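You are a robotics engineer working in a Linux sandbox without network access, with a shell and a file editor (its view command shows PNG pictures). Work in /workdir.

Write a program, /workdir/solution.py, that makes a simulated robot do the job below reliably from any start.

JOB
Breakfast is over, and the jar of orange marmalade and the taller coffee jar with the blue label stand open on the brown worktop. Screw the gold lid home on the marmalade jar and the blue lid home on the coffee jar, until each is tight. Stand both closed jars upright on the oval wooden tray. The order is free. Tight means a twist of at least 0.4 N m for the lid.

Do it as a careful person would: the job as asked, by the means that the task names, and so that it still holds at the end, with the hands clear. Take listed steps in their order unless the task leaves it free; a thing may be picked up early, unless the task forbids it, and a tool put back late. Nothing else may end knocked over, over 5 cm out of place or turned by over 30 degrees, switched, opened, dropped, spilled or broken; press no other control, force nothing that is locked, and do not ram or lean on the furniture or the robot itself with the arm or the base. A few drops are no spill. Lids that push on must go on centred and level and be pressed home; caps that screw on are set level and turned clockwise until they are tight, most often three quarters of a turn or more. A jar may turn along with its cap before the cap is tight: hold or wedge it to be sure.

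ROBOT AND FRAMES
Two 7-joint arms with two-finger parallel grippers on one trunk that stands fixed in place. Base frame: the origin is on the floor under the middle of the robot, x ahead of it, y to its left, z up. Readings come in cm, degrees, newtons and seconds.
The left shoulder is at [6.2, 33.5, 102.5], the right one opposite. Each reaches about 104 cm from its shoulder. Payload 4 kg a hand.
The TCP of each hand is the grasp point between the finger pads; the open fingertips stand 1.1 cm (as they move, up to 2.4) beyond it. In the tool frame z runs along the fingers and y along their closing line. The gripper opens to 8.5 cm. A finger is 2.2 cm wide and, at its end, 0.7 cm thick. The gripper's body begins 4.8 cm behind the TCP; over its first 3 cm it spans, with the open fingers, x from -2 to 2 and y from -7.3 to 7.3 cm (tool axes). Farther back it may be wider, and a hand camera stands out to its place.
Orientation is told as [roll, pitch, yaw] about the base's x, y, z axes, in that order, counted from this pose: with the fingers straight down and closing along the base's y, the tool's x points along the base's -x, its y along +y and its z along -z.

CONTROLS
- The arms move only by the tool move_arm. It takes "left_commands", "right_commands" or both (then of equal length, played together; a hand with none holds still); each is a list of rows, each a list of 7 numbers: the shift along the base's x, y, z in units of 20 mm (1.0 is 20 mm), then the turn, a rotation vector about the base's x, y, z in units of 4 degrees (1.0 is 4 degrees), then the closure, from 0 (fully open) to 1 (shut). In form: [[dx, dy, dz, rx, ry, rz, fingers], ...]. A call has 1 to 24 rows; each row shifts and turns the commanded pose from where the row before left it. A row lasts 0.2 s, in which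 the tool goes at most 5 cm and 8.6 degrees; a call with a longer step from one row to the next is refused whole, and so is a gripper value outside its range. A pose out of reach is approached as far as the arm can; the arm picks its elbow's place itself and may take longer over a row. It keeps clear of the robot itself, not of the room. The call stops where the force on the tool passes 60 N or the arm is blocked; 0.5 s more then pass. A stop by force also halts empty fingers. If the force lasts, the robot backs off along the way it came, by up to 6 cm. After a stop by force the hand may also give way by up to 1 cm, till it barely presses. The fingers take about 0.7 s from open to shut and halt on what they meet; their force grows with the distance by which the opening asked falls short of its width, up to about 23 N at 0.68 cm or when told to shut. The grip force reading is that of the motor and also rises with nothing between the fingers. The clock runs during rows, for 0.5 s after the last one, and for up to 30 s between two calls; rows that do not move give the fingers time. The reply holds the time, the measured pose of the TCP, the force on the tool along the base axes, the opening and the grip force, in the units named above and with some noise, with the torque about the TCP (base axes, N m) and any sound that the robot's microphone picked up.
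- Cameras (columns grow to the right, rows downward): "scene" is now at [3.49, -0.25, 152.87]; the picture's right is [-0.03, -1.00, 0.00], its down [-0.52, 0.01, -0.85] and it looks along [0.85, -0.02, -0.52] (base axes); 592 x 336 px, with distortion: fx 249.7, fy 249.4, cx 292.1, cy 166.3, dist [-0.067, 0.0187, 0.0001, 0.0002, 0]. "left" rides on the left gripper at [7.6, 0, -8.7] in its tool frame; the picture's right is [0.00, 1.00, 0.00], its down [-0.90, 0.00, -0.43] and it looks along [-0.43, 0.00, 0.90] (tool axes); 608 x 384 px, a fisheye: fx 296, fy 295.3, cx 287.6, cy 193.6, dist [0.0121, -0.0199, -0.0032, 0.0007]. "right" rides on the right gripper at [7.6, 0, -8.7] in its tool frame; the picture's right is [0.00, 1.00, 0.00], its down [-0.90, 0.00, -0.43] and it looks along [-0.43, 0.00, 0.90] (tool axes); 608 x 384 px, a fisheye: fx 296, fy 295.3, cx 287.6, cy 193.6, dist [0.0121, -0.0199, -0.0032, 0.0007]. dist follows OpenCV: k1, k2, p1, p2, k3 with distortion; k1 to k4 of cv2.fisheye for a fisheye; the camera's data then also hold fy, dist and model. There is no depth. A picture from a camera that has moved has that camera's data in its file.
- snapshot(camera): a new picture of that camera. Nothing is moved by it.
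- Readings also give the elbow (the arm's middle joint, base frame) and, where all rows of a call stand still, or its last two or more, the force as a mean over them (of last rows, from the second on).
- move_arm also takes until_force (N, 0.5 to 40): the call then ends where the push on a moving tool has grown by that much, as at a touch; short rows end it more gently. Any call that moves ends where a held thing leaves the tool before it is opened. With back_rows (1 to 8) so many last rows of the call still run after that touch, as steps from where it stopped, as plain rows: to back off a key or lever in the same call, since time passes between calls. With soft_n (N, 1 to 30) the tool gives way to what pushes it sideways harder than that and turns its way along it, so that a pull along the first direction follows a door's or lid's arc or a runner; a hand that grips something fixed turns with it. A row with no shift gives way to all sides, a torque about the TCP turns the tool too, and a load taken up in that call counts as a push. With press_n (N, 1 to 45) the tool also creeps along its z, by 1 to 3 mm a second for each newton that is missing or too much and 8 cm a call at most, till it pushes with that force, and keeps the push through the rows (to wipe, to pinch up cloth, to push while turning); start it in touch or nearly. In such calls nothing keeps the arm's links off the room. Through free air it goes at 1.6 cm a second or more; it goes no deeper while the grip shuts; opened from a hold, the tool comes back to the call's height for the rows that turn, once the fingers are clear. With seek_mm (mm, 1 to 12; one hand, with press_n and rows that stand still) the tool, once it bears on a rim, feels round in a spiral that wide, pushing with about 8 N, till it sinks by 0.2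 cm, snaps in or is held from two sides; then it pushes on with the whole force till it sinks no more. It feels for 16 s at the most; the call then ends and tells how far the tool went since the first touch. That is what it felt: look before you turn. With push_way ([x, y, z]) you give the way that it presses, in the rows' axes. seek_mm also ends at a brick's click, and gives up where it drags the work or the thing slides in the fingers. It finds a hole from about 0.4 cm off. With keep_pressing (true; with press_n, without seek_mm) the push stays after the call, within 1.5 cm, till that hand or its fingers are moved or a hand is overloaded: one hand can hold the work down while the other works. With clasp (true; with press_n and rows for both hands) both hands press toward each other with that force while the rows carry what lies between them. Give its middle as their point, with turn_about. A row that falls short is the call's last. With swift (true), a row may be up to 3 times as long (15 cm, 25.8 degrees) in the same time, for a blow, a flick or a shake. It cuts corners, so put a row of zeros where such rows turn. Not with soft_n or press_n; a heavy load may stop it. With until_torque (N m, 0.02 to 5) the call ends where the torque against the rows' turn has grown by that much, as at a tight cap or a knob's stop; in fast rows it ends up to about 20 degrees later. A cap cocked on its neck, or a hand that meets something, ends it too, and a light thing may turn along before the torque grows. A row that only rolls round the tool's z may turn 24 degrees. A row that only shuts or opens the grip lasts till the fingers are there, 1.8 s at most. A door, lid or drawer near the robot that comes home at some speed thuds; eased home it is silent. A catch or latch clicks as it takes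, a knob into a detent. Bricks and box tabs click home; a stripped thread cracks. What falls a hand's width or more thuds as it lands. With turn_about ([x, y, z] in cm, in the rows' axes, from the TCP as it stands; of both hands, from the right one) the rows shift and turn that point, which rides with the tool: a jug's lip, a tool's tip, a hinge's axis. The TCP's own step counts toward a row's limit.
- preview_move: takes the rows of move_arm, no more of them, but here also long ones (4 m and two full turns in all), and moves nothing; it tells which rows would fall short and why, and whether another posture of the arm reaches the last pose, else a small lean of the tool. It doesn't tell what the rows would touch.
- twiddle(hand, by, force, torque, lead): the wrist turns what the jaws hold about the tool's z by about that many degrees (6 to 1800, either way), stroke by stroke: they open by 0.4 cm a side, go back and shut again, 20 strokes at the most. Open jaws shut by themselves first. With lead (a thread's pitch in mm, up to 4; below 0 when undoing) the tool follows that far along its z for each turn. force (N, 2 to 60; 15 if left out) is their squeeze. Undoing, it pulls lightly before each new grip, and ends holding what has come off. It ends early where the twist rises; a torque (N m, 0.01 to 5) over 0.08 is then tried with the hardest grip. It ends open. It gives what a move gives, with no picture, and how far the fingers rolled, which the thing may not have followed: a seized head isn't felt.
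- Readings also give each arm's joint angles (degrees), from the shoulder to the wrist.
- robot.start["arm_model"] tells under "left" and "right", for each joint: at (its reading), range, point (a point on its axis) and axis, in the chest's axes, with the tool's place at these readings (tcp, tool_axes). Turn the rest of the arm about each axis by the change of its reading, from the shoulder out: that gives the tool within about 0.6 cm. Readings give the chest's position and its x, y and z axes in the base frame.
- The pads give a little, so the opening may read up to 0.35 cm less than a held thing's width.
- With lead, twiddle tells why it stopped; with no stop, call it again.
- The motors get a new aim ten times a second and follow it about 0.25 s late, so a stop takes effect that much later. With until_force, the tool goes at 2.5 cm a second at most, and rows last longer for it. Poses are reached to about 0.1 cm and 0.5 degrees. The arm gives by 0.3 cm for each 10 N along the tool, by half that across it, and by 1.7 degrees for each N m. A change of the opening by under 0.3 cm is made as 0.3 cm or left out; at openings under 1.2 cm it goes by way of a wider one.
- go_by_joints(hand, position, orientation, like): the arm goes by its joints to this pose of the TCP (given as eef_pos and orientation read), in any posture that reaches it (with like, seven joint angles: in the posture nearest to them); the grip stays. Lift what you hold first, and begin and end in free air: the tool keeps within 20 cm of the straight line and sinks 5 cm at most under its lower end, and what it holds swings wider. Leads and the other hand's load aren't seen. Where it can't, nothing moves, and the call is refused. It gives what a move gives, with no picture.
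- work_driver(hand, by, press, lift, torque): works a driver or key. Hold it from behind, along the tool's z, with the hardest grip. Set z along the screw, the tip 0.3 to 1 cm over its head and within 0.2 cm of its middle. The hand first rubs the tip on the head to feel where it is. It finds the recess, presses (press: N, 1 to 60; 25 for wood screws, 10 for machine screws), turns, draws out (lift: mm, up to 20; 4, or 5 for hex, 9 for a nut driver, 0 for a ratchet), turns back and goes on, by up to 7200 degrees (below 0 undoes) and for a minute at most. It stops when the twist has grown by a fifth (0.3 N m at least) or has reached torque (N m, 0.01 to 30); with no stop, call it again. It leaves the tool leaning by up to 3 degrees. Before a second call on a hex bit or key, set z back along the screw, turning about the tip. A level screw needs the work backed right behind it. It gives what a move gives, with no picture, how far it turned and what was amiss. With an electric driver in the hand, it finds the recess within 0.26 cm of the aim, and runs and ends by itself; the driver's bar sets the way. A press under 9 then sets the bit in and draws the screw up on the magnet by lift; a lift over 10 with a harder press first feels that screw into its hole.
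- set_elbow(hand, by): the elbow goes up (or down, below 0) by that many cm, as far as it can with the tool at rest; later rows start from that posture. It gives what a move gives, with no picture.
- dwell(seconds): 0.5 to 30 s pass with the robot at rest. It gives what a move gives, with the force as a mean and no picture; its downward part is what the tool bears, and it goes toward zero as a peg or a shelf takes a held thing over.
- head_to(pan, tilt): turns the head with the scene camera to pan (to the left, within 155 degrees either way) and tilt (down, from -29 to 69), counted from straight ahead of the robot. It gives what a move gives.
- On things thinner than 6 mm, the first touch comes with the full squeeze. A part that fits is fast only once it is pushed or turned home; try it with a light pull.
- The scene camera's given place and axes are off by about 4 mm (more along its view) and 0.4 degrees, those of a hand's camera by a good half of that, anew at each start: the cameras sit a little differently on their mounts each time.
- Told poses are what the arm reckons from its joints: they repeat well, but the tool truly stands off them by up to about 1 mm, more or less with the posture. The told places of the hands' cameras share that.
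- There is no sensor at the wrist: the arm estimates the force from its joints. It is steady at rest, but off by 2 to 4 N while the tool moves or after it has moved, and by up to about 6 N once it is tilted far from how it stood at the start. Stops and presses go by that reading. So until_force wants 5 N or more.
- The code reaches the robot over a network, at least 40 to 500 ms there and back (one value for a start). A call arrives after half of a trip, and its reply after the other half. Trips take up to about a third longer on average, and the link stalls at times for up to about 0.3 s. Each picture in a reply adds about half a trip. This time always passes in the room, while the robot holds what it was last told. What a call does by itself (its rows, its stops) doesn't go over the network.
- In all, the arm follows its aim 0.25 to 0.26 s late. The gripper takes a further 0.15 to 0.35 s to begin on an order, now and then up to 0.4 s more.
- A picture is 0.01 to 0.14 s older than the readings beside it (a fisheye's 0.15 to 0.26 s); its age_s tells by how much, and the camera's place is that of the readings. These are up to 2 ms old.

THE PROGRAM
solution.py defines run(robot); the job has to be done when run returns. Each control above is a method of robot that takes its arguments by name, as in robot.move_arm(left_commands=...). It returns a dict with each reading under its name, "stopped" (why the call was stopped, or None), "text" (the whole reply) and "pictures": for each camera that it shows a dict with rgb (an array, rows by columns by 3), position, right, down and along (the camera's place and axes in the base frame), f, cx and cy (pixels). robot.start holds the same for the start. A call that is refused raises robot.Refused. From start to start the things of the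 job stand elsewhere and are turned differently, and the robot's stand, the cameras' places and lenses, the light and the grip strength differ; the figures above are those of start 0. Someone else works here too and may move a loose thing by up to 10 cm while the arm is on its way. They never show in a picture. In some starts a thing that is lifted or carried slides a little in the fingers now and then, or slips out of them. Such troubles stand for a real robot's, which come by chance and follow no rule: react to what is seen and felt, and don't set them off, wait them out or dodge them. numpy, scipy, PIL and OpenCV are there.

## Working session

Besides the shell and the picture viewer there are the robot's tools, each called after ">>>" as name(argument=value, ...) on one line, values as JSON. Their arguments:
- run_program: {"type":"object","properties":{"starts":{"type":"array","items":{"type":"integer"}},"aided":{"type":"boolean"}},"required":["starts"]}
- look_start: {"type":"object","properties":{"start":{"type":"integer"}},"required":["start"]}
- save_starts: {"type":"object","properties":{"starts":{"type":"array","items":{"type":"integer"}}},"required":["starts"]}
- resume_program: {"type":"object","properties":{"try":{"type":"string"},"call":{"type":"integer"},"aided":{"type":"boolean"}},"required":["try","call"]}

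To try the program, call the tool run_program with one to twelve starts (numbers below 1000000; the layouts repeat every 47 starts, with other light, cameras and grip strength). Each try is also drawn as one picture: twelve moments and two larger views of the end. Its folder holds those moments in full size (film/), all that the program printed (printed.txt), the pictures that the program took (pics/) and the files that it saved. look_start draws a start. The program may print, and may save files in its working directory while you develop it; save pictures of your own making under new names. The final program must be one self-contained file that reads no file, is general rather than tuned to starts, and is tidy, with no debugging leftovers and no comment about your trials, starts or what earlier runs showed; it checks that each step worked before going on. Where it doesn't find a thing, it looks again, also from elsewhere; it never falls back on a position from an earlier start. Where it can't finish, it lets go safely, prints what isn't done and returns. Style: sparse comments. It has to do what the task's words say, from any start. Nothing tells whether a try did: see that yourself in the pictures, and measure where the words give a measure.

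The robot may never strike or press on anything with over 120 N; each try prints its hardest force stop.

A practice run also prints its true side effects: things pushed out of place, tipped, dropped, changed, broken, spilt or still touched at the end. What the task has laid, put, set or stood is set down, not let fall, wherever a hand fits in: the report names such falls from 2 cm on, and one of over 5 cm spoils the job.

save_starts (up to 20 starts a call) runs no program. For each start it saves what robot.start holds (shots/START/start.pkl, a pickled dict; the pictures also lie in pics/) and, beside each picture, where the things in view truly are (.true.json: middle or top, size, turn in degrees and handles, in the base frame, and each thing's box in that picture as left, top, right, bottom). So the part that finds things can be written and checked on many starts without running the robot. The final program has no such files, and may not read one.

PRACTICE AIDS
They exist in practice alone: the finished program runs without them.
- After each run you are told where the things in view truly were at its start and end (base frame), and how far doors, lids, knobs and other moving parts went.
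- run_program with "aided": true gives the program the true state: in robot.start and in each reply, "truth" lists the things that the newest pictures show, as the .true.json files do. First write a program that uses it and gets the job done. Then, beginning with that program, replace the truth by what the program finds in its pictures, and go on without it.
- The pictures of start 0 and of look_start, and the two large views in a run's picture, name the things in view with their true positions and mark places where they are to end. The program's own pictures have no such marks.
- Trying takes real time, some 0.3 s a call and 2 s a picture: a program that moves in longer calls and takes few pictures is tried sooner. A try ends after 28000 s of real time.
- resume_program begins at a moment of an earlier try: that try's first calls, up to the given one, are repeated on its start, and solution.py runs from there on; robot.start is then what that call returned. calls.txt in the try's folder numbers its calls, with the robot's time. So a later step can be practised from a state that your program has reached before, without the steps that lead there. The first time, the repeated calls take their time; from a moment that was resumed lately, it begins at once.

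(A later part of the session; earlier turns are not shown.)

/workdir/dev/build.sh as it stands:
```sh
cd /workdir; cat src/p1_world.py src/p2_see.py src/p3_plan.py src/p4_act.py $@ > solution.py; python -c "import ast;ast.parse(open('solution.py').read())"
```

```bash
cd /workdir && cat src/p4_act.py; cat dev/log.py dev/log2.py dev/scan.py dev/lidslip.py
```

```text
# ---------------------------------------------------------------- acting

class Body:
    """The robot and its latest readings."""

    def __init__(self, robot):
        self.robot, self.state, self.model = robot, robot.start, robot.start['arm_model']

    def call(self, control, **arguments):
        try:
            reply = getattr(self.robot, control)(**arguments)
        except self.robot.Refused as refusal:
            raise Trouble(f'{control} was refused: {refusal}') from None
        if 'left_eef_pos' in reply:
            self.state = reply
        return reply


class Arm:
    def __init__(self, body, name):
        self.body, self.name = body, name
        self.mirror = 1 if name == 'right' else -1
        self.closure = 0.0
        self.goal = None           # the pose last asked for
        self.elbow_limit = SHOULDER[name].imag - 1.0 if name == 'right' else None

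    def read(self, key):
        return np.array(self.body.state[f'{self.name}_{key}'])

    @property
    def axes(self):
        return Rotation.from_euler('xyz', self.read('orientation'), degrees=True).as_matrix() * [-1, 1, -1]

    @property
    def pose(self):
        position, (_, y, z) = self.read('eef_pos'), self.axes.T
        expected = bearing(self.name, place_of(position)) + self.mirror * self.read('joint angles')[6]
        heading = expected + np.degrees(np.angle(1j * place_of(y) / unit(expected)))
        lean = np.degrees(np.arctan2((place_of(z) / unit(heading)).real, -z[2]))
        return np.array([*position, heading, lean])

    def rows(self, poses, step, turn=7.0, start=None):
        last, axes, rows = self.pose, self.axes, []
        if start is None and self.goal is not None and np.linalg.norm((self.goal - last)[:3]) > 0.2:
            start = self.goal
        if start is not None:
            last, axes = start, tool_axes(start)
        for pose in poses:
            change = pose - last
            count = max(np.linalg.norm(change[:3]) / step, np.linalg.norm(change[3:]) / turn, 1)
            for point in np.linspace(last, pose, int(np.ceil(count)) + 1)[1:]:
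                spin = Rotation.from_matrix(tool_axes(point) @ axes.T).as_rotvec(degrees=True)
                rows.append([*(point - last)[:3] / 2, *spin / 4, self.closure])
                last, axes = point, tool_axes(point)
        return rows

    def elbow_path(self, rows):
        """The elbow's y after each row, the joints moving as little as they can."""
        model, angles, path = self.body.model[self.name], self.read('joint angles'), []
        for motion in np.repeat(np.array(rows)[:, :6] * np.repeat([2, np.radians(4)], 3) / 3, 3, 0):
            turn, shift, points, axes = np.eye(3), np.zeros(3), [], []
            for point, axis, change in zip(model['point'], model['axis'], angles - model['at']):
                points.append(turn @ point + shift)
                axes.append(turn @ axis)
                spin = Rotation.from_rotvec(axes[-1] * change, degrees=True).as_matrix()
                turn, shift = spin @ turn, spin @ (shift - points[-1]) + points[-1]
            jacobian = np.hstack([np.cross(axes, turn @ model['tcp'] + shift - points), axes]).T
            angles = angles + np.degrees(np.linalg.lstsq(jacobian, motion, rcond=None)[0])
            path.append(points[3][1])
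        return np.array(path[2::3])

    def safe_rows(self, rows):
        """How many of the rows can run before the right elbow nears the door frame."""
        if self.elbow_limit is None:
            return len(rows)
        path = self.elbow_path(rows)
        return int(np.cumprod(path > min(self.elbow_limit, self.read('elbow')[1] - 0.3)).sum())

    def play(self, rows, goal=None, **options):
        """Run rows; returns why they were stopped, if they were."""
        self.goal = None
        while rows:
            count = self.safe_rows(rows[:24])
            if not count:
                self.body.call('set_elbow', hand=self.name, by=10)
                count = self.safe_rows(rows[:24])
            if not count:
                raise Trouble(f'the {self.name} elbow has no room')
            commands = {f'{self.name}_commands': np.array(rows[:count], float).tolist()}
            stopped = self.body.call('move_arm', **commands, **options)['stopped']
            if stopped:
                return stopped
            rows = rows[count:]
        self.goal = goal
        return None

    def still(self, count=1):
        return [[0, 0, 0, 0, 0, 0, self.closure]] * count

    def arrive(self, rows, goal, within=1.0, **options):
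        stopped = self.play(rows + self.still(), goal, **options)
        if stopped or np.linalg.norm((self.pose - goal)[:3]) > within:
            raise Trouble(f'the {self.name} hand did not arrive ({stopped or "it fell short"})')

    def move(self, *poses, step=4.0, turn=7.0, **options):
        self.arrive(self.rows(poses, step, turn), poses[-1], **options)

    def lower(self, z, force=7.0, step=0.3):
        """Go straight down to z or until the hand bears on something."""
        pose = self.pose
        pose[2] = z
        return self.play(self.rows([pose], step), pose, until_force=force)

    def grip(self, closure):
        self.closure = closure
        self.play(self.still(), self.goal)
        return self.read('grip_width')

    def holds(self, thing):
        return self.closure > 0 and abs(self.read('grip_width') - thing.width) < 0.45

    def turn(self, by, **options):
        return self.play(self.rows([self.pose + [0, 0, 0, by, 0]], 1.0, 10.0), **options)

    def fold(self, pose):
        """Go by the joints to a pose, with the elbow up and a little inward."""
        base = self.mirror * bearing(self.name, place_of(pose)) + TUCK
        like = [base, 20, TUCK, 130, 0, -45, 0] if pose[4] > 60 else [base, 5, TUCK, 80, 0, 60, 0]
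        self.goal = None
        orientation = Rotation.from_matrix(tool_axes(pose) * [-1, 1, -1]).as_euler('xyz', degrees=True)
        reply = self.body.call('go_by_joints', hand=self.name, position=pose[:3].tolist(),
                               orientation=orientation.tolist(), like=[float(q) for q in like])
        if reply['stopped']:
            raise Trouble(f'the {self.name} arm did not arrive ({reply["stopped"]})')

    def withdraw(self, distance):
        """Draw the fingers back and rise."""
        back = backed(self.pose, distance)
        self.move(within_reach(self.name, back), step=2.5, within=3.0)
        self.move(overhead(self.name, back), within=3.0)


TUCK = 22.0
MOST_TROUBLES = 10
LEFT_REST = np.array([65.0, 23.0, 110.0, -20.0, 76.0])
RIGHT_REST = np.array([57.0, -22.0, 124.0, 16.0, 36.0])
RIGHT_LEVEL = np.array([63.0, -22.0, 110.0, 12.0, 77.0])


class Job:
    def __init__(self, robot):
        self.body = Body(robot)
        self.left, self.right = Arm(self.body, 'left'), Arm(self.body, 'right')
        self.top = Worktop()
        self.eyes = Eyes(self.body, self.top)

    def rest(self, arm):
        """Let go safely and take the arm out of the way."""
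        pose = LEFT_REST if arm is self.left else RIGHT_REST
        if arm.closure and arm.read('grip_width') > 2 and arm.pose[2] > TOP + 7.5:
            arm.lower(TOP + 2)
        if arm.closure or arm.read('grip_width') < 8.3:
            arm.grip(0.0)
        if arm.pose[2] < SAFE - 1:
            arm.withdraw(11.0 if arm.pose[4] > 60 else 5.0)
        if arm is self.right and arm.pose[4] > 60:
            arm.move(RIGHT_LEVEL)
            arm.fold(pose)
        elif abs(arm.pose - pose).max() > 2:
            arm.move(pose)
            if abs(arm.read('joint angles')[2] - TUCK) > 15:
                arm.fold(pose)

    def survey(self, thorough):
        """Find everything, from more places if the views from the rest poses aren't enough."""
        views = self.eyes.take(*CAMERAS)
        if not thorough and self.eyes.survey(views):
            return
        for left, right in (((-5, -15, 0, -9, -2), (10, 2, -9, -4, 6)), ((6, -2, 0, -27, 0), (6, 12, -4, -30, 0))):
            for arm, rest, change in ((self.left, LEFT_REST, left), (self.right, RIGHT_REST, right)):
                arm.move(rest + change)
                views += self.eyes.take(arm.name)
                arm.move(rest)
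            if self.eyes.survey(views):
                return
        raise Trouble('not everything was found')

    def approach(self, arm, thing, grip, exact=False):
        """Bring the open hand round a thing, looking again on the way."""
        views = []
        for pose in way_in(arm.name, thing, grip):
            arm.move(pose)
            views.append(self.eyes.watch()[arm.name])
        seen = self.eyes.aim(views, thing)
        if abs(seen - place_of(grip)) > 1.3:
            thing.at = seen
            raise Trouble(f'the {thing.name} is not where it was')
        if not exact:
            thing.at, grip = seen, pose_at(seen, *grip[2:])
        arm.move(backed(grip, thing.stand_off), step=2.0)
        arm.move(grip, step=1.0, until_force=12)

    def seize(self, arm, thing):
        width = arm.grip(1.0)
        if not arm.holds(thing):
            raise Trouble(f'the fingers closed to {width:.1f} cm, not on the {thing.name}')

    def carry(self, arm, thing, poses):
        """Take a thing along a route and set it down; the open hand stays round it."""
        self.approach(arm, thing, poses[0])
        self.seize(arm, thing)
        way = [pose_at(thing.at, *poses[1][2:]), *poses[2:-1]]
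        try:
            rows = arm.rows(way[:1], 0.6) + arm.still() + arm.rows(way[1:], 1.6, 4.0, start=way[0])
            arm.arrive(rows, way[-1], within=1.5)
            thing.at = place_of(arm.pose)
            self.eyes.watch(held=thing)
        finally:
            self.set_down(arm, thing, way)

    def set_down(self, arm, thing, way):
        """Stand a thing on the last free spot of the way that it has come."""
        if arm.holds(thing):
            here = np.argmin([abs(place_of(pose - arm.pose)) for pose in way])
            free = max(i for i in range(here + 1) if not i or self.top.free(thing, place_of(way[i])))
            if free < here:
                arm.move(*(pose_at(place_of(p), max(p[2], arm.pose[2]), *p[3:]) for p in way[free:here][::-1]), step=1.6)
            arm.lower(TOP + self.top.tray.floor_at(place_of(arm.pose)) + thing.grip_z(way[0][4]) - 0.5)
        thing.at = place_of(arm.pose)
        thing.floor = self.top.tray.floor_at(thing.at)
        arm.grip(0.0)
        arm.play(arm.still(5))

    def pinpoint(self, thing):
        """Look straight down twice; turning the hand in between cancels the camera's own offset."""
        out, seen = bearing('right', thing.at), []
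        headings = sorted((out - 60, out + 60), key=lambda h: abs(h - self.right.pose[3]))
        for heading in headings:
            self.right.move(overhead('right', pose_at(thing.at - CAMERA_OUT * unit(heading), SAFE, heading, 0)))
            seen.append(self.eyes.centre(thing))
        offset = (seen[0] - seen[1]) / (unit(headings[0]) - unit(headings[1]))
        if abs(offset) > 1.1:
            raise Trouble(f'two looks at the {thing.name} disagree')
        thing.at = seen[0] - offset * unit(headings[0])

    def depth(self, lid):
        """How much deeper than meant the lid seems to sit between the right fingers."""
        pose = self.right.pose
        with supposing(lid, at=place_of(pose), floor=pose[2] - TOP - lid.grip):
            behind = ((lid.at - self.eyes.centre(lid)) / unit(pose[3])).real
        return (CAMERA_UP + lid.grip - lid.height) * behind / (CAMERA_OUT + behind)

    def hold(self, jar, poses):
        """Bring a jar to the spot where it is closed, and steady it there with the left hand."""
        if len(poses) > 1:
            self.carry(self.left, jar, poses)
        else:
            self.approach(self.left, jar, poses[0])
        level = hold_pose(self.left.pose)
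        self.left.move(level, step=1.0, turn=3.0)
        self.seize(self.left, jar)
        self.pinpoint(jar)
        if abs(jar.at - place_of(level)) > 1.0:
            raise Trouble(f'the {jar.name} is not well between the fingers')

    def close(self, jar, poses):
        right, lid = self.right, jar.lid
        grip = lid_grip(self.top, jar, poses[-1])[1]
        self.hold(jar, poses)
        self.pinpoint(lid)
        if abs(lid.at - place_of(grip)) > 1.3:
            raise Trouble(f'the {lid.name} is not where it was')
        grip = pose_at(lid.at, *grip[2:])
        self.approach(right, lid, grip, exact=True)
        self.seize(right, lid)
        high, look = way_in('right', lid, grip)
        on_rim = pose_at(jar.at, TOP + jar.height + lid.grip, bearing('right', jar.at) + 150, 0)
        above = on_rim + [0, 0, 0.9, 0, 0]
        try:
            depth = self.depth(lid)
            right.move(backed(grip, lid.stand_off), look, high, overhead('right', above), above, step=2.5)
            slide = self.depth(lid) - depth
            if abs(slide) > 0.9:
                raise Trouble(f'the {lid.name} has slid in the fingers')
            self.screw_on(lid, on_rim - [0, 0, slide, 0, 0])
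        except Trouble:
            if right.holds(lid):
                right.move(overhead('right', right.pose), high, look, backed(grip, lid.stand_off), step=2.5)
                right.lower(grip[2] - 0.5)
            raise
        jar.closed = True
        jar.tight = any(self.tighten() for _ in range(3))

    def screw_on(self, lid, on_rim):
        """Seat the lid and turn it in; where the thread doesn't draw it down, undo it and begin again."""
        right = self.right
        for _ in range(2):
            self.seat(lid, on_rim)
            right.turn(-220, press_n=6, until_torque=0.5)
            if not right.holds(lid) or right.pose[2] < on_rim[2] - lid.travel + 0.35:
                return
            right.turn(on_rim[3] + 15 - right.pose[3])
            right.move(pose_at(place_of(right.pose), on_rim[2] + 0.9, *on_rim[3:]), step=0.4, until_force=12)
        raise Trouble(f'the thread did not take the {lid.name}')

    def seat(self, lid, on_rim):
        """Touch down at the likeliest spots in turn until the lid sinks over the neck."""
        right, steps = self.right, np.arange(-0.48, 0.5, 0.03)
        spots = place_of(on_rim) + grid(steps, steps).ravel()
        chance = np.exp(-abs(spots - place_of(on_rim)) / 0.08)
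        for _ in range(30):
            spot = spots[((abs(spots[:, None] - spots) < 0.09) @ chance).argmax()]
            right.move(pose_at(spot, on_rim[2] + 0.3, *on_rim[3:]), step=0.4)
            right.lower(on_rim[2] - 0.55, force=5.0, step=0.12)
            if right.pose[2] < on_rim[2] - 0.35:
                right.lower(on_rim[2] - lid.travel, force=6.0)
                return
            chance[abs(spots - place_of(right.pose)) < 0.09] *= 0.1
            right.move(pose_at(spot, on_rim[2] + 0.3, *on_rim[3:]))
        raise Trouble(f'the {lid.name} did not find the neck')

    def twist(self):
        """The twist between lid and jar, as both arms feel it."""
        return (self.right.read('torque')[2] - self.left.read('torque')[2]) / 2

    def tighten(self):
        """Turn the lid to its stop, then on in small steps; tells whether the twist showed it tight."""
        right = self.right
        self.body.call('twiddle', hand='right', by=540, force=20, torque=0.7, lead=3)
        right.goal = None
        right.grip(0.0)
        if right.read('joint angles')[6] < -100:
            right.turn(80)
        right.grip(1.0)
        slack, twist = self.twist(), 0.0
        for _ in range(12):
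            right.play([[0, 0, 0, 0, 0, -0.4, 1]] + right.still(2))
            twist = max(twist, self.twist() - slack)
            if twist > 0.7:
                break
        right.grip(0.0)
        return twist > 0.55

    def next_step(self):
        hand, thing, poses, closing = plan_step(self.top)
        arm = getattr(self, hand)
        if closing:
            return self.close(thing, poses)
        if arm is self.right and isinstance(thing, Jar):
            arm.fold(RIGHT_LEVEL)
        return self.carry(arm, thing, poses)

    def work(self):
        troubles, thorough = 0, True
        for _ in range(30):
            try:
                if self.top.front is None:
                    self.left.fold(LEFT_REST)
                    self.right.fold(RIGHT_REST)
                    self.body.call('head_to', pan=-3, tilt=40)
                self.rest(self.right)
                self.rest(self.left)
                if troubles >= MOST_TROUBLES:
                    return
                self.survey(thorough)
                self.right.elbow_limit = self.top.side - 2.7
                if all(self.top.served(jar) for jar in self.top.jars):
                    return
                self.next_step()
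                thorough = False
            except Trouble as trouble:
                print(f'Setback: {trouble}.')
                troubles, thorough = troubles + 1, True

    def report(self):
        for jar in self.top.jars:
            lid = 'is tight' if jar.tight else 'is NOT tight' if jar.closed else 'is NOT on'
            place = 'stands on the tray' if self.top.served(jar) else 'is NOT on the tray'
            print(f'The {jar.lid.name} {lid}; the {jar.name} {place}.')


def run(robot):
    job = Job(robot)
    job.work()
    job.report()

# ---- dev logging
import pickle, sys, inspect
LOG={'known':{},'shots':[],'n':0}
_f=open('log.txt','w')
_print=print
def dprint(*a): _print(*a,file=_f,flush=True)
def print(*a): _print(LOG['n'],*a); dprint(*a)
def _name(t):
    n=t['name']
    if n=='lid' and 'size' in t: return 'blue lid' if t['size'][2]>2 else 'gold lid'
    return {'orange marmalade jar':'marmalade jar','coffee jar':'coffee jar','oval wooden tray':'tray','salt shaker':'salt'}.get(n)
_call=Body.call
def _logged(s,control,**k):
    o=_call(s,control,**k); LOG['n']+=1; st=s.state
    stack=[f.function for f in inspect.stack()[1:9] if f.function not in('play','_logged','work','run','take','<listcomp>','next_step','<module>','_run_code','_run_module_as_main','main')]
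    tag='<'.join(stack[:3])
    for t in o.get('truth') or []:
        n=_name(t)
        if n and 'size' in t:
            old=LOG['known'].get(n); LOG['known'][n]=t
            if old and (np.linalg.norm(np.subtract(old['centre'],t['centre']))>.25 or abs(old['tilt']-t['tilt'])>1 or ('tighten' in tag and old['yaw']!=t['yaw'])): dprint(f'        * {n} {old["centre"]} -> {t["centre"]} tilt {t["tilt"]} yaw {t["yaw"]}')
    if control=='snapshot':
        c=k['camera']; pic=o['pictures'][c]; top=LOG['job'].top
        LOG['shots'].append({'n':LOG['n'],'cam':c,'tag':tag,'pic':{a:b for a,b in pic.items() if a!='rgb'},'truth':{_name(t):t for t in o.get('truth') or [] if _name(t) and 'size' in t},'known':dict(LOG['known']),
            'state':{a:b for a,b in st.items() if a not in('pictures','text','truth','arm_model')},'closed':[j.closed for j in top.jars],'at':{t.name:t.at for t in top.things}})
        pickle.dump(LOG['shots'],open('shots.pkl','wb'))
        dprint(f"{LOG['n']:3d} {st['time']:6.1f} snap {c} {tag}")
    else:
        h='left' if 'left_commands' in k or k.get('hand')=='left' else 'right'
        a=getattr(LOG['job'],h); f=lambda v,d=1:' '.join(f'{x:.{d}f}' for x in v)
        ex=[l for l in o['text'].split('\n') if l.strip() and not any(l.startswith(x) for x in('time','left_','right_','chest','head pan','truth')) and 'joints allow' not in l]
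        dprint(f"{LOG['n']:3d} {st['time']:6.1f} {h[0].upper()} {control[:7]} {tag} | {f(a.pose[:3],2)} {f(a.pose[3:])} F {f(st[h+'_contact_force'])} Tz {st['right_torque'][2]} {st['left_torque'][2]} w {st[h+'_grip_width']} {st[h+'_grip_force']} q {f(st[h+'_joint angles'],0)} E {f(st[h+'_elbow'],0)}", *[e[:90] for e in ex])
    return o
Body.call=_logged
_init=Job.__init__
def _init2(s,robot): LOG['job']=s; _init(s,robot)
Job.__init__=_init2

# ---- dev logging of the eyes
def _err(t,p):
    k=LOG['known'].get('salt' if t.name.startswith('salt') else t.name)
    return f'{p:.2f}'+(f' err {p-complex(*k["centre"][:2]):.2f}' if k else '')
_sv,_aim,_cen,_pin,_ps=Eyes.survey,Eyes.aim,Eyes.centre,Job.pinpoint,plan_step
def _ev(s,views,t):
    return s.evidence(views,t,s.top.others(t),t.at+square(.8,.2)).max() if t is not s.top.tray else t.way
def _sv2(s,views):
    r=_sv(s,views); dprint('  SURVEY',r,len(views),s.top.front,s.top.side)
    for t in (*s.top.things,s.top.salt):
        if t.at is not None: dprint('    SEEN',t.name,_err(t,t.at),f'ev {_ev(s,views,t):.2f}')
    return r
def _aim2(s,views,t):
    dprint('    AIMEV',t.name,f'{_ev(s,views,t):.2f} {_ev(s,views[-1:],t):.2f}'); p=_aim(s,views,t); dprint('    AIM',t.name,_err(t,p),f'shift {abs(p-t.at):.2f}'); return p
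def _pin2(s,t):
    was=t.at; _pin(s,t); dprint('    PIN',t.name,_err(t,t.at),f'shift {abs(was-t.at):.2f}')
def plan_step(top):
    r=_ps(top); dprint('  PLAN',r[0],r[1].name,np.round(r[2][0],1),np.round(r[2][-1],1),r[3]); return r
Eyes.survey,Eyes.aim,Job.pinpoint=_sv2,_aim2,_pin2
_dp=Job.depth
def _dp2(s,lid):
    d=_dp(s,lid); k=LOG['known'].get(lid.name); dprint('    DEPTH',lid.name,f'{d:.2f}',f'true {k["centre"][2]-lid.height/2-s.right.pose[2]+lid.grip:.2f}' if k else ''); return d
Job.depth=_dp2
import sys,glob,re,collections,numpy as np
mins=collections.defaultdict(list)
for d in sorted(sum((glob.glob(f'/workdir/runs/{p}_*') for p in sys.argv[1:]),[])):
    at={}; plan=None; L=open(d+'/log.txt').read().split('\n'); notes=[]; pecks=[]; closed=set(); tw=[]
    for i,l in enumerate(L):
        m=re.match(r'\s+SEEN (.*?) (\S+j) (?:err \S+ )?ev (\S+)',l)
        if m:
            n,p=m[1],complex(m[2])
            if n in at and abs(at[n]-p)>1.5 and n not in plan: notes.append(f'{n} {at[n]}->{p}')
            at[n]=p
            if n!='tray': mins['survey '+n].append((float(m[3]),d[-7:]))
        if 'PLAN' in l: plan=l
        m=re.match(r'\s+AIMEV (.*?) (\S+) (\S+)$',l)
        if m: mins['aim '+m[1]].append((min(float(m[2]),float(m[3])),d[-7:]))
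        m=re.match(r'\s+(AIM|PIN) (.*?) (\S+j) .*shift (\S+)$',l)
        if m: mins[f'-shift {m[1]} {m[2]}'].append((-float(m[4]),d[-7:]))
        if 'SURVEY False' in l or 'Setback' in l: notes.append(l.strip()[:70])
        if 'lower<seat' in l: pecks.append(1)
        if 'twiddle' in l: pecks.append('|')
    p=''.join(map(str,pecks)).split('|'); print(d[-11:],[len(x)-1 for x in p[:-1]],*notes)
for k in sorted(mins): print(k,sorted(mins[k])[:3])
import sys,glob,re,numpy as np
for d in sorted(sum((glob.glob(f'/workdir/runs/{p}_*') for p in sys.argv[1:]),[])):
    pos={}; seq=[]; cur=None
    for l in open(d+'/log.txt' if glob.glob(d+'/log.txt') else d+'/printed.txt'):
        m=re.match(r'\s+\* (\w+ lid) .* -> \[(.*)\] tilt (\S+)',l)
        if m: pos[m[1]]=(np.array(eval(m[2])),m[3]); cur=m[1]; continue
        m=re.match(r'\s*(\d+)\s+(\S+) R \S+ (\S*) \| (\S+) (\S+) (\S+) (\S+) (\S+) F .* w (\S+)',l)
        if m and cur and 5<float(m[9])<6.8 and 'tighten' not in m[3] and float(m[8])<8:
            p=np.array([float(m[i]) for i in (4,5,6)]); o=pos[cur][0]-p; o[2]+={'gold lid':1.55,'blue lid':1.3}[cur]
            lat=complex(*o[:2])/np.exp(1j*np.radians(float(m[7])))
            if abs(o[2])>.3 or abs(lat)>.45 or float(pos[cur][1])>3: seq.append(f'   {m[1]} {m[2]} {cur} {m[3][:24]} dz {o[2]:.1f} lat {lat:.1f} tilt {pos[cur][1]} w {m[9]}')
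        if m: cur=None
    if seq: print(d[-11:]); print('\n'.join(seq[:9]))
```

```bash
cd /workdir && bash dev/build.sh dev/log.py dev/log2.py && wc -l solution.py && ls runs | tail -30
```

```text
1192 solution.py
027_start75
028_start47
028_start49
028_start52
028_start53
028_start57
028_start58
028_start59
028_start60
028_start77
028_start79
028_start82
028_start83
029_start61
029_start62
029_start63
030_start2
030_start24
030_start25
030_start27
030_start48
030_start64
030_start65
030_start66
031_start13
031_start24
031_start34
031_start48
032_start52
032_start58
```

>>> run_program(starts=[48,2,13,14,24,25,34,57,52,58], aided=true)

```text
start 48: the program ran to its end; ended at 580 s after 291 calls; force stops 0; side effects: none; picture: runs/033_start48/film.png
truly, at the start (base frame, cm): orange marmalade jar middle [91.9, -9.0, 89.9], turned -147.0 degrees; oval wooden tray middle [79.0, 13.0, 85.6], turned -90.0 degrees; coffee jar middle [85.6, -26.1, 92.9], turned 21.0 degrees; lid middle [68.0, -6.0, 85.5], turned -90.0 degrees
truly, at the end (base frame, cm): orange marmalade jar middle [85.3, 13.2, 90.5], turned -129.0 degrees; oval wooden tray middle [79.0, 13.0, 85.6], turned -90.0 degrees; coffee jar middle [73.5, 13.1, 93.5], turned 21.0 degrees; lid middle [73.5, 13.1, 100.7], turned -156.0 degrees; lid middle [85.3, 13.2, 95.3], turned 154.0 degrees; salt shaker middle [79.0, 32.6, 89.2], turned -90.0 degrees; sliding worktop middle [79.7, -1.0, 83.7], slid to 0.0 (shut 0.0, open 30.5)
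truly, parts that move: sliding worktop slides from 0 (shut) to 305 (open) mm: 0 at the start, 0 to 0 on the way, 0 at the end; passenger headrest slides from 0 (shut) to 60 (open) mm: -0 at the start, -0 to -0 on the way, -0 at the end; narrow seat headrest slides from 0 (shut) to 60 (open) mm: -0 at the start, -0 to -0 on the way, -0 at the end; plate drawer slides from 0 (shut) to 300 (open) mm: 0 at the start, 0 to 0 on the way, 0 at the end
37 Setback: the marmalade jar is not well between the fingers.
97 Setback: the gold lid has slid in the fingers.
291 The gold lid is tight; the marmalade jar stands on the tray.
291 The blue lid is tight; the coffee jar stands on the tray.

start 2: the program ran to its end; ended at 531 s after 338 calls; force stops 0; side effects: none; picture: runs/033_start2/film.png
truly, at the start (base frame, cm): orange marmalade jar middle [85.6, -9.8, 89.9], turned 1.0 degrees; oval wooden tray middle [77.7, 15.4, 85.6], turned 109.0 degrees; coffee jar middle [90.6, -27.8, 92.9], turned -57.0 degrees
truly, at the end (base frame, cm): orange marmalade jar middle [83.8, 20.5, 90.5], turned 31.0 degrees; oval wooden tray middle [77.7, 15.4, 85.6], turned 109.0 degrees; coffee jar middle [71.6, 14.2, 93.5], turned 1.0 degrees; lid middle [71.6, 14.2, 100.7], turned -180.0 degrees; lid middle [83.8, 20.5, 95.3], turned 156.0 degrees; salt shaker middle [68.2, 46.0, 89.2], turned -90.0 degrees; sliding worktop middle [84.7, -1.1, 83.7], slid to 0.0 (shut 0.0, open 30.5)
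truly, parts that move: sliding worktop slides from 0 (shut) to 305 (open) mm: 0 at the start, 0 to 0 on the way, 0 at the end; passenger headrest slides from 0 (shut) to 60 (open) mm: -0 at the start, -0 to -0 on the way, -0 at the end; plate drawer slides from 0 (shut) to 300 (open) mm: 0 at the start, 0 to 0 on the way, 0 at the end; narrow seat headrest slides from 0 (shut) to 60 (open) mm: -0 at the start, -0 to -0 on the way, -0 at the end; cutlery drawer slides from 0 (shut) to 300 (open) mm: 0 at the start, 0 to 0 on the way, 0 at the end
338 The gold lid is tight; the marmalade jar stands on the tray.
338 The blue lid is tight; the coffee jar stands on the tray.

start 13: the program ran to its end; ended at 379 s after 208 calls; force stops 0; side effects: none; picture: runs/033_start13/film.png
truly, at the start (base frame, cm): orange marmalade jar middle [77.6, -13.7, 89.9], turned 116.0 degrees; oval wooden tray middle [75.9, 15.8, 85.6], turned 1.0 degrees; coffee jar middle [78.7, -27.7, 92.9], turned 32.0 degrees; lid middle [62.0, -19.0, 86.1], turned -90.0 degrees; lid middle [63.0, -6.0, 85.5], turned -90.0 degrees
truly, at the end (base frame, cm): orange marmalade jar middle [76.9, 21.6, 90.5], turned 126.0 degrees; oval wooden tray middle [75.9, 15.8, 85.6], turned 1.0 degrees; coffee jar middle [73.7, 8.4, 93.5], turned 63.0 degrees; lid middle [76.9, 21.6, 95.3], turned 134.0 degrees; lid middle [73.7, 8.4, 100.7], turned -115.0 degrees; salt shaker middle [82.6, 46.0, 89.2], turned -90.0 degrees; sliding worktop middle [74.7, -1.1, 83.7], slid to 0.0 (shut 0.0, open 30.5); narrow seat headrest middle [104.8, 28.3, 109.1], slid to -0.0 (shut 0.0, open 6.0)
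truly, parts that move: sliding worktop slides from 0 (shut) to 305 (open) mm: 0 at the start, 0 to 0 on the way, 0 at the end; narrow seat headrest slides from 0 (shut) to 60 (open) mm: -0 at the start, -0 to -0 on the way, -0 at the end; passenger headrest slides from 0 (shut) to 60 (open) mm: -0 at the start, -0 to -0 on the way, -0 at the end; plate drawer slides from 0 (shut) to 300 (open) mm: 0 at the start, 0 to 0 on the way, 0 at the end; cutlery drawer slides from 0 (shut) to 300 (open) mm: 0 at the start, 0 to 0 on the way, 0 at the end
208 The gold lid is tight; the marmalade jar stands on the tray.
208 The blue lid is tight; the coffee jar stands on the tray.

start 14: the program ran to its end; ended at 374 s after 193 calls; force stops 0; side effects: none; picture: runs/033_start14/film.png
truly, at the start (base frame, cm): orange marmalade jar middle [88.0, -9.0, 89.9], turned -45.0 degrees; oval wooden tray middle [87.2, 13.6, 85.6], turned 101.0 degrees; coffee jar middle [87.2, -21.2, 92.9], turned 14.0 degrees; lid middle [67.0, -19.0, 86.1], turned -90.0 degrees
truly, at the end (base frame, cm): orange marmalade jar middle [93.1, 13.2, 90.5], turned -33.0 degrees; oval wooden tray middle [87.2, 13.6, 85.6], turned 101.0 degrees; coffee jar middle [82.7, 13.1, 93.5], turned 29.0 degrees; lid middle [82.7, 13.1, 100.7], turned -135.0 degrees; salt shaker middle [61.4, 46.0, 89.2], turned -90.0 degrees; lid middle [93.1, 13.2, 95.3], turned 164.0 degrees; sliding worktop middle [79.7, -1.1, 83.7], slid to 0.01 (shut 0.0, open 30.5)
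truly, parts that move: sliding worktop slides from 0 (shut) to 305 (open) mm: 0 at the start, 0 to 0.1 on the way, 0.1 at the end; passenger headrest slides from 0 (shut) to 60 (open) mm: -0 at the start, -0 to -0 on the way, -0 at the end; narrow seat headrest slides from 0 (shut) to 60 (open) mm: -0 at the start, -0 to -0 on the way, -0 at the end; plate drawer slides from 0 (shut) to 300 (open) mm: 0 at the start, 0 to 0 on the way, 0 at the end
193 The gold lid is tight; the marmalade jar stands on the tray.
193 The blue lid is tight; the coffee jar stands on the tray.

start 24: the program ran to its end; ended at 461 s after 281 calls; force stops 0; side effects: none; picture: runs/033_start24/film.png
truly, at the start (base frame, cm): orange marmalade jar middle [84.7, -27.3, 89.9], turned 99.0 degrees; oval wooden tray middle [70.5, 10.0, 85.6], turned -77.0 degrees; coffee jar middle [71.2, -21.9, 92.9], turned -89.0 degrees; lid middle [62.0, -24.0, 86.1], turned -90.0 degrees; lid middle [63.0, -11.0, 85.5], turned -90.0 degrees
truly, at the end (base frame, cm): orange marmalade jar middle [76.5, 11.3, 90.5], turned 122.0 degrees; oval wooden tray middle [70.5, 10.0, 85.6], turned -77.0 degrees; coffee jar middle [64.6, 8.3, 93.5], turned -26.0 degrees; lid middle [64.6, 8.3, 100.7], turned -108.0 degrees; lid middle [76.5, 11.3, 95.3], turned 119.0 degrees; salt shaker middle [74.0, 52.0, 89.2], turned -90.0 degrees; narrow seat headrest middle [104.8, 23.3, 109.1], slid to -0.0 (shut 0.0, open 6.0); sliding worktop middle [74.7, -6.0, 83.7], slid to 0.0 (shut 0.0, open 30.5); rosette sticker middle [98.9, -14.4, 112.0], turned -90.0 degrees
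truly, parts that move: narrow seat headrest slides from 0 (shut) to 60 (open) mm: -0 at the start, -0 to -0 on the way, -0 at the end; sliding worktop slides from 0 (shut) to 305 (open) mm: 0 at the start, 0 to 0 on the way, 0 at the end; passenger headrest slides from 0 (shut) to 60 (open) mm: -0 at the start, -0 to -0 on the way, -0 at the end; plate drawer slides from 0 (shut) to 300 (open) mm: 0 at the start, 0 to 0 on the way, 0 at the end
53 Setback: the right hand did not arrive (stopped in row 13 (right hand): the held thing left the tool; the commanded pose is now the measured one).
281 The gold lid is tight; the marmalade jar stands on the tray.
281 The blue lid is tight; the coffee jar stands on the tray.

start 25: the program ran to its end; ended at 442 s after 256 calls; force stops 0; side effects: none; picture: runs/033_start25/film.png
truly, at the start (base frame, cm): orange marmalade jar middle [89.1, -10.7, 89.9], turned -86.0 degrees; oval wooden tray middle [88.7, 13.4, 85.6], turned -91.0 degrees; coffee jar middle [88.6, -22.2, 92.9], turned -162.0 degrees; salt shaker middle [65.7, 41.0, 89.2], turned -90.0 degrees; lid middle [72.0, -24.0, 86.1], turned -90.0 degrees
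truly, at the end (base frame, cm): orange marmalade jar middle [93.1, 13.4, 90.5], turned -27.0 degrees; oval wooden tray middle [88.7, 13.4, 85.6], turned -91.0 degrees; coffee jar middle [82.4, 13.8, 93.5], turned -147.0 degrees; lid middle [82.4, 13.8, 100.7], turned 116.0 degrees; salt shaker middle [65.7, 41.0, 89.2], turned -90.0 degrees; lid middle [93.1, 13.4, 95.3], turned 158.0 degrees; sliding worktop middle [84.7, -6.1, 83.7], slid to 0.0 (shut 0.0, open 30.5)
truly, parts that move: sliding worktop slides from 0 (shut) to 305 (open) mm: 0.1 at the start, 0 to 0.1 on the way, 0 at the end; passenger headrest slides from 0 (shut) to 60 (open) mm: -0 at the start, -0 to -0 on the way, -0 at the end; narrow seat headrest slides from 0 (shut) to 60 (open) mm: -0 at the start, -0 to -0 on the way, -0 at the end; plate drawer slides from 0 (shut) to 300 (open) mm: 0 at the start, 0 to 0 on the way, 0 at the end
256 The gold lid is tight; the marmalade jar stands on the tray.
256 The blue lid is tight; the coffee jar stands on the tray.

start 34: the program ran to its end; ended at 480 s after 267 calls; force stops 0; side effects: none; picture: runs/033_start34/film.png
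truly, at the start (base frame, cm): orange marmalade jar middle [99.0, -25.6, 89.9], turned -50.0 degrees; oval wooden tray middle [79.7, 15.9, 85.6], turned 3.0 degrees; coffee jar middle [78.0, -28.0, 92.9], turned 179.0 degrees; lid middle [73.0, -6.0, 85.5], turned -90.0 degrees; lid middle [72.0, -19.0, 86.1], turned -90.0 degrees
truly, at the end (base frame, cm): orange marmalade jar middle [76.8, 8.9, 90.5], turned -10.0 degrees; oval wooden tray middle [79.7, 15.9, 85.6], turned 3.0 degrees; coffee jar middle [78.5, 22.6, 93.5], turned -147.0 degrees; lid middle [78.5, 22.6, 100.7], turned 115.0 degrees; lid middle [76.8, 8.9, 95.3], turned 150.0 degrees; salt shaker middle [69.0, 46.0, 89.2], turned -90.0 degrees; sliding worktop middle [84.7, -1.0, 83.7], slid to 0.0 (shut 0.0, open 30.5)
truly, parts that move: sliding worktop slides from 0 (shut) to 305 (open) mm: 0 at the start, 0 to 0 on the way, 0 at the end; plate drawer slides from 0 (shut) to 300 (open) mm: 0 at the start, 0 to 0 on the way, 0 at the end; passenger headrest slides from 0 (shut) to 60 (open) mm: -0 at the start, -0 to -0 on the way, -0 at the end; narrow seat headrest slides from 0 (shut) to 60 (open) mm: -0 at the start, -0 to -0 on the way, -0 at the end; cutlery drawer slides from 0 (shut) to 300 (open) mm: 0 at the start, 0 to 0 on the way, 0 at the end
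267 The gold lid is tight; the marmalade jar stands on the tray.
267 The blue lid is tight; the coffee jar stands on the tray.

start 57: the program ran to its end; ended at 348 s after 203 calls; force stops 0; side effects: none; picture: runs/033_start57/film.png
truly, at the start (base frame, cm): orange marmalade jar middle [89.5, -14.9, 89.9], turned -123.0 degrees; oval wooden tray middle [85.0, 12.3, 85.6], turned -96.0 degrees; coffee jar middle [84.8, -26.4, 92.9], turned 157.0 degrees; lid middle [67.0, -19.0, 86.1], turned -90.0 degrees; lid middle [68.0, -6.0, 85.5], turned -90.0 degrees
truly, at the end (base frame, cm): orange marmalade jar middle [92.4, 12.8, 90.5], turned -118.0 degrees; oval wooden tray middle [85.0, 12.3, 85.6], turned -95.0 degrees; coffee jar middle [80.0, 12.9, 93.5], turned 179.0 degrees; lid middle [80.0, 12.9, 100.7], turned -130.0 degrees; salt shaker middle [79.0, 33.9, 89.2], turned -90.0 degrees; lid middle [92.4, 12.8, 95.3], turned 155.0 degrees; sliding worktop middle [79.7, -1.0, 83.7], slid to 0.0 (shut 0.0, open 30.5)
truly, parts that move: sliding worktop slides from 0 (shut) to 305 (open) mm: 0 at the start, 0 to 0 on the way, 0 at the end; passenger headrest slides from 0 (shut) to 60 (open) mm: -0 at the start, -0 to -0 on the way, -0 at the end; plate drawer slides from 0 (shut) to 300 (open) mm: 0 at the start, 0 to 0 on the way, 0 at the end; narrow seat headrest slides from 0 (shut) to 60 (open) mm: -0 at the start, -0 to -0 on the way, -0 at the end
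203 The gold lid is tight; the marmalade jar stands on the tray.
203 The blue lid is tight; the coffee jar stands on the tray.

start 52: the program ran to its end; ended at 413 s after 240 calls; force stops 0; side effects: none; picture: runs/033_start52/film.png
truly, at the start (base frame, cm): orange marmalade jar middle [95.0, -9.7, 89.9], turned -145.0 degrees; oval wooden tray middle [80.3, 16.5, 85.6], turned 74.0 degrees; coffee jar middle [85.9, -26.5, 92.9], turned 70.0 degrees; lid middle [73.0, -6.0, 85.5], turned -90.0 degrees; lid middle [72.0, -19.0, 86.1], turned -90.0 degrees
truly, at the end (base frame, cm): orange marmalade jar middle [83.7, 15.2, 90.5], turned -130.0 degrees; oval wooden tray middle [80.3, 16.5, 85.6], turned 74.0 degrees; coffee jar middle [73.6, 16.5, 93.5], turned 101.0 degrees; lid middle [73.6, 16.5, 100.7], turned -172.0 degrees; lid middle [83.7, 15.2, 95.3], turned 105.0 degrees; sliding worktop middle [84.7, -1.1, 83.7], slid to 0.0 (shut 0.0, open 30.5); salt shaker middle [92.5, 46.0, 89.2], turned -90.0 degrees
truly, parts that move: sliding worktop slides from 0 (shut) to 305 (open) mm: 0 at the start, 0 to 0 on the way, 0 at the end; passenger headrest slides from 0 (shut) to 60 (open) mm: -0 at the start, -0 to -0 on the way, -0 at the end; narrow seat headrest slides from 0 (shut) to 60 (open) mm: -0 at the start, -0 to -0 on the way, -0 at the end; plate drawer slides from 0 (shut) to 300 (open) mm: 0 at the start, 0 to 0 on the way, 0 at the end
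240 The gold lid is tight; the marmalade jar stands on the tray.
240 The blue lid is tight; the coffee jar stands on the tray.

start 58: the program ran to its end; ended at 347 s after 199 calls; force stops 0; side effects: none; picture: runs/033_start58/film.png
truly, at the start (base frame, cm): orange marmalade jar middle [84.6, -0.8, 89.9], turned 85.0 degrees; oval wooden tray middle [82.2, 16.9, 85.6], turned -89.0 degrees; coffee jar middle [94.0, -14.5, 92.9], turned 95.0 degrees; lid middle [68.0, -6.0, 85.5], turned -90.0 degrees; lid middle [67.0, -19.0, 86.1], turned -90.0 degrees
truly, at the end (base frame, cm): orange marmalade jar middle [88.7, 17.2, 90.5], turned 94.0 degrees; oval wooden tray middle [82.2, 16.9, 85.6], turned -89.0 degrees; coffee jar middle [76.4, 17.3, 93.5], turned 109.0 degrees; lid middle [76.4, 17.3, 100.7], turned -133.0 degrees; lid middle [88.7, 17.2, 95.3], turned 171.0 degrees; sliding worktop middle [79.7, -1.1, 83.7], slid to 0.01 (shut 0.0, open 30.5); salt shaker middle [79.0, 59.0, 89.2], turned -90.0 degrees
truly, parts that move: sliding worktop slides from 0 (shut) to 305 (open) mm: 0 at the start, 0 to 0.1 on the way, 0.1 at the end; passenger headrest slides from 0 (shut) to 60 (open) mm: -0 at the start, -0 to -0 on the way, -0 at the end; narrow seat headrest slides from 0 (shut) to 60 (open) mm: -0 at the start, -0 to -0 on the way, -0 at the end; plate drawer slides from 0 (shut) to 300 (open) mm: 0 at the start, 0 to 0 on the way, 0 at the end
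199 The gold lid is tight; the marmalade jar stands on the tray.
199 The blue lid is tight; the coffee jar stands on the tray.
```

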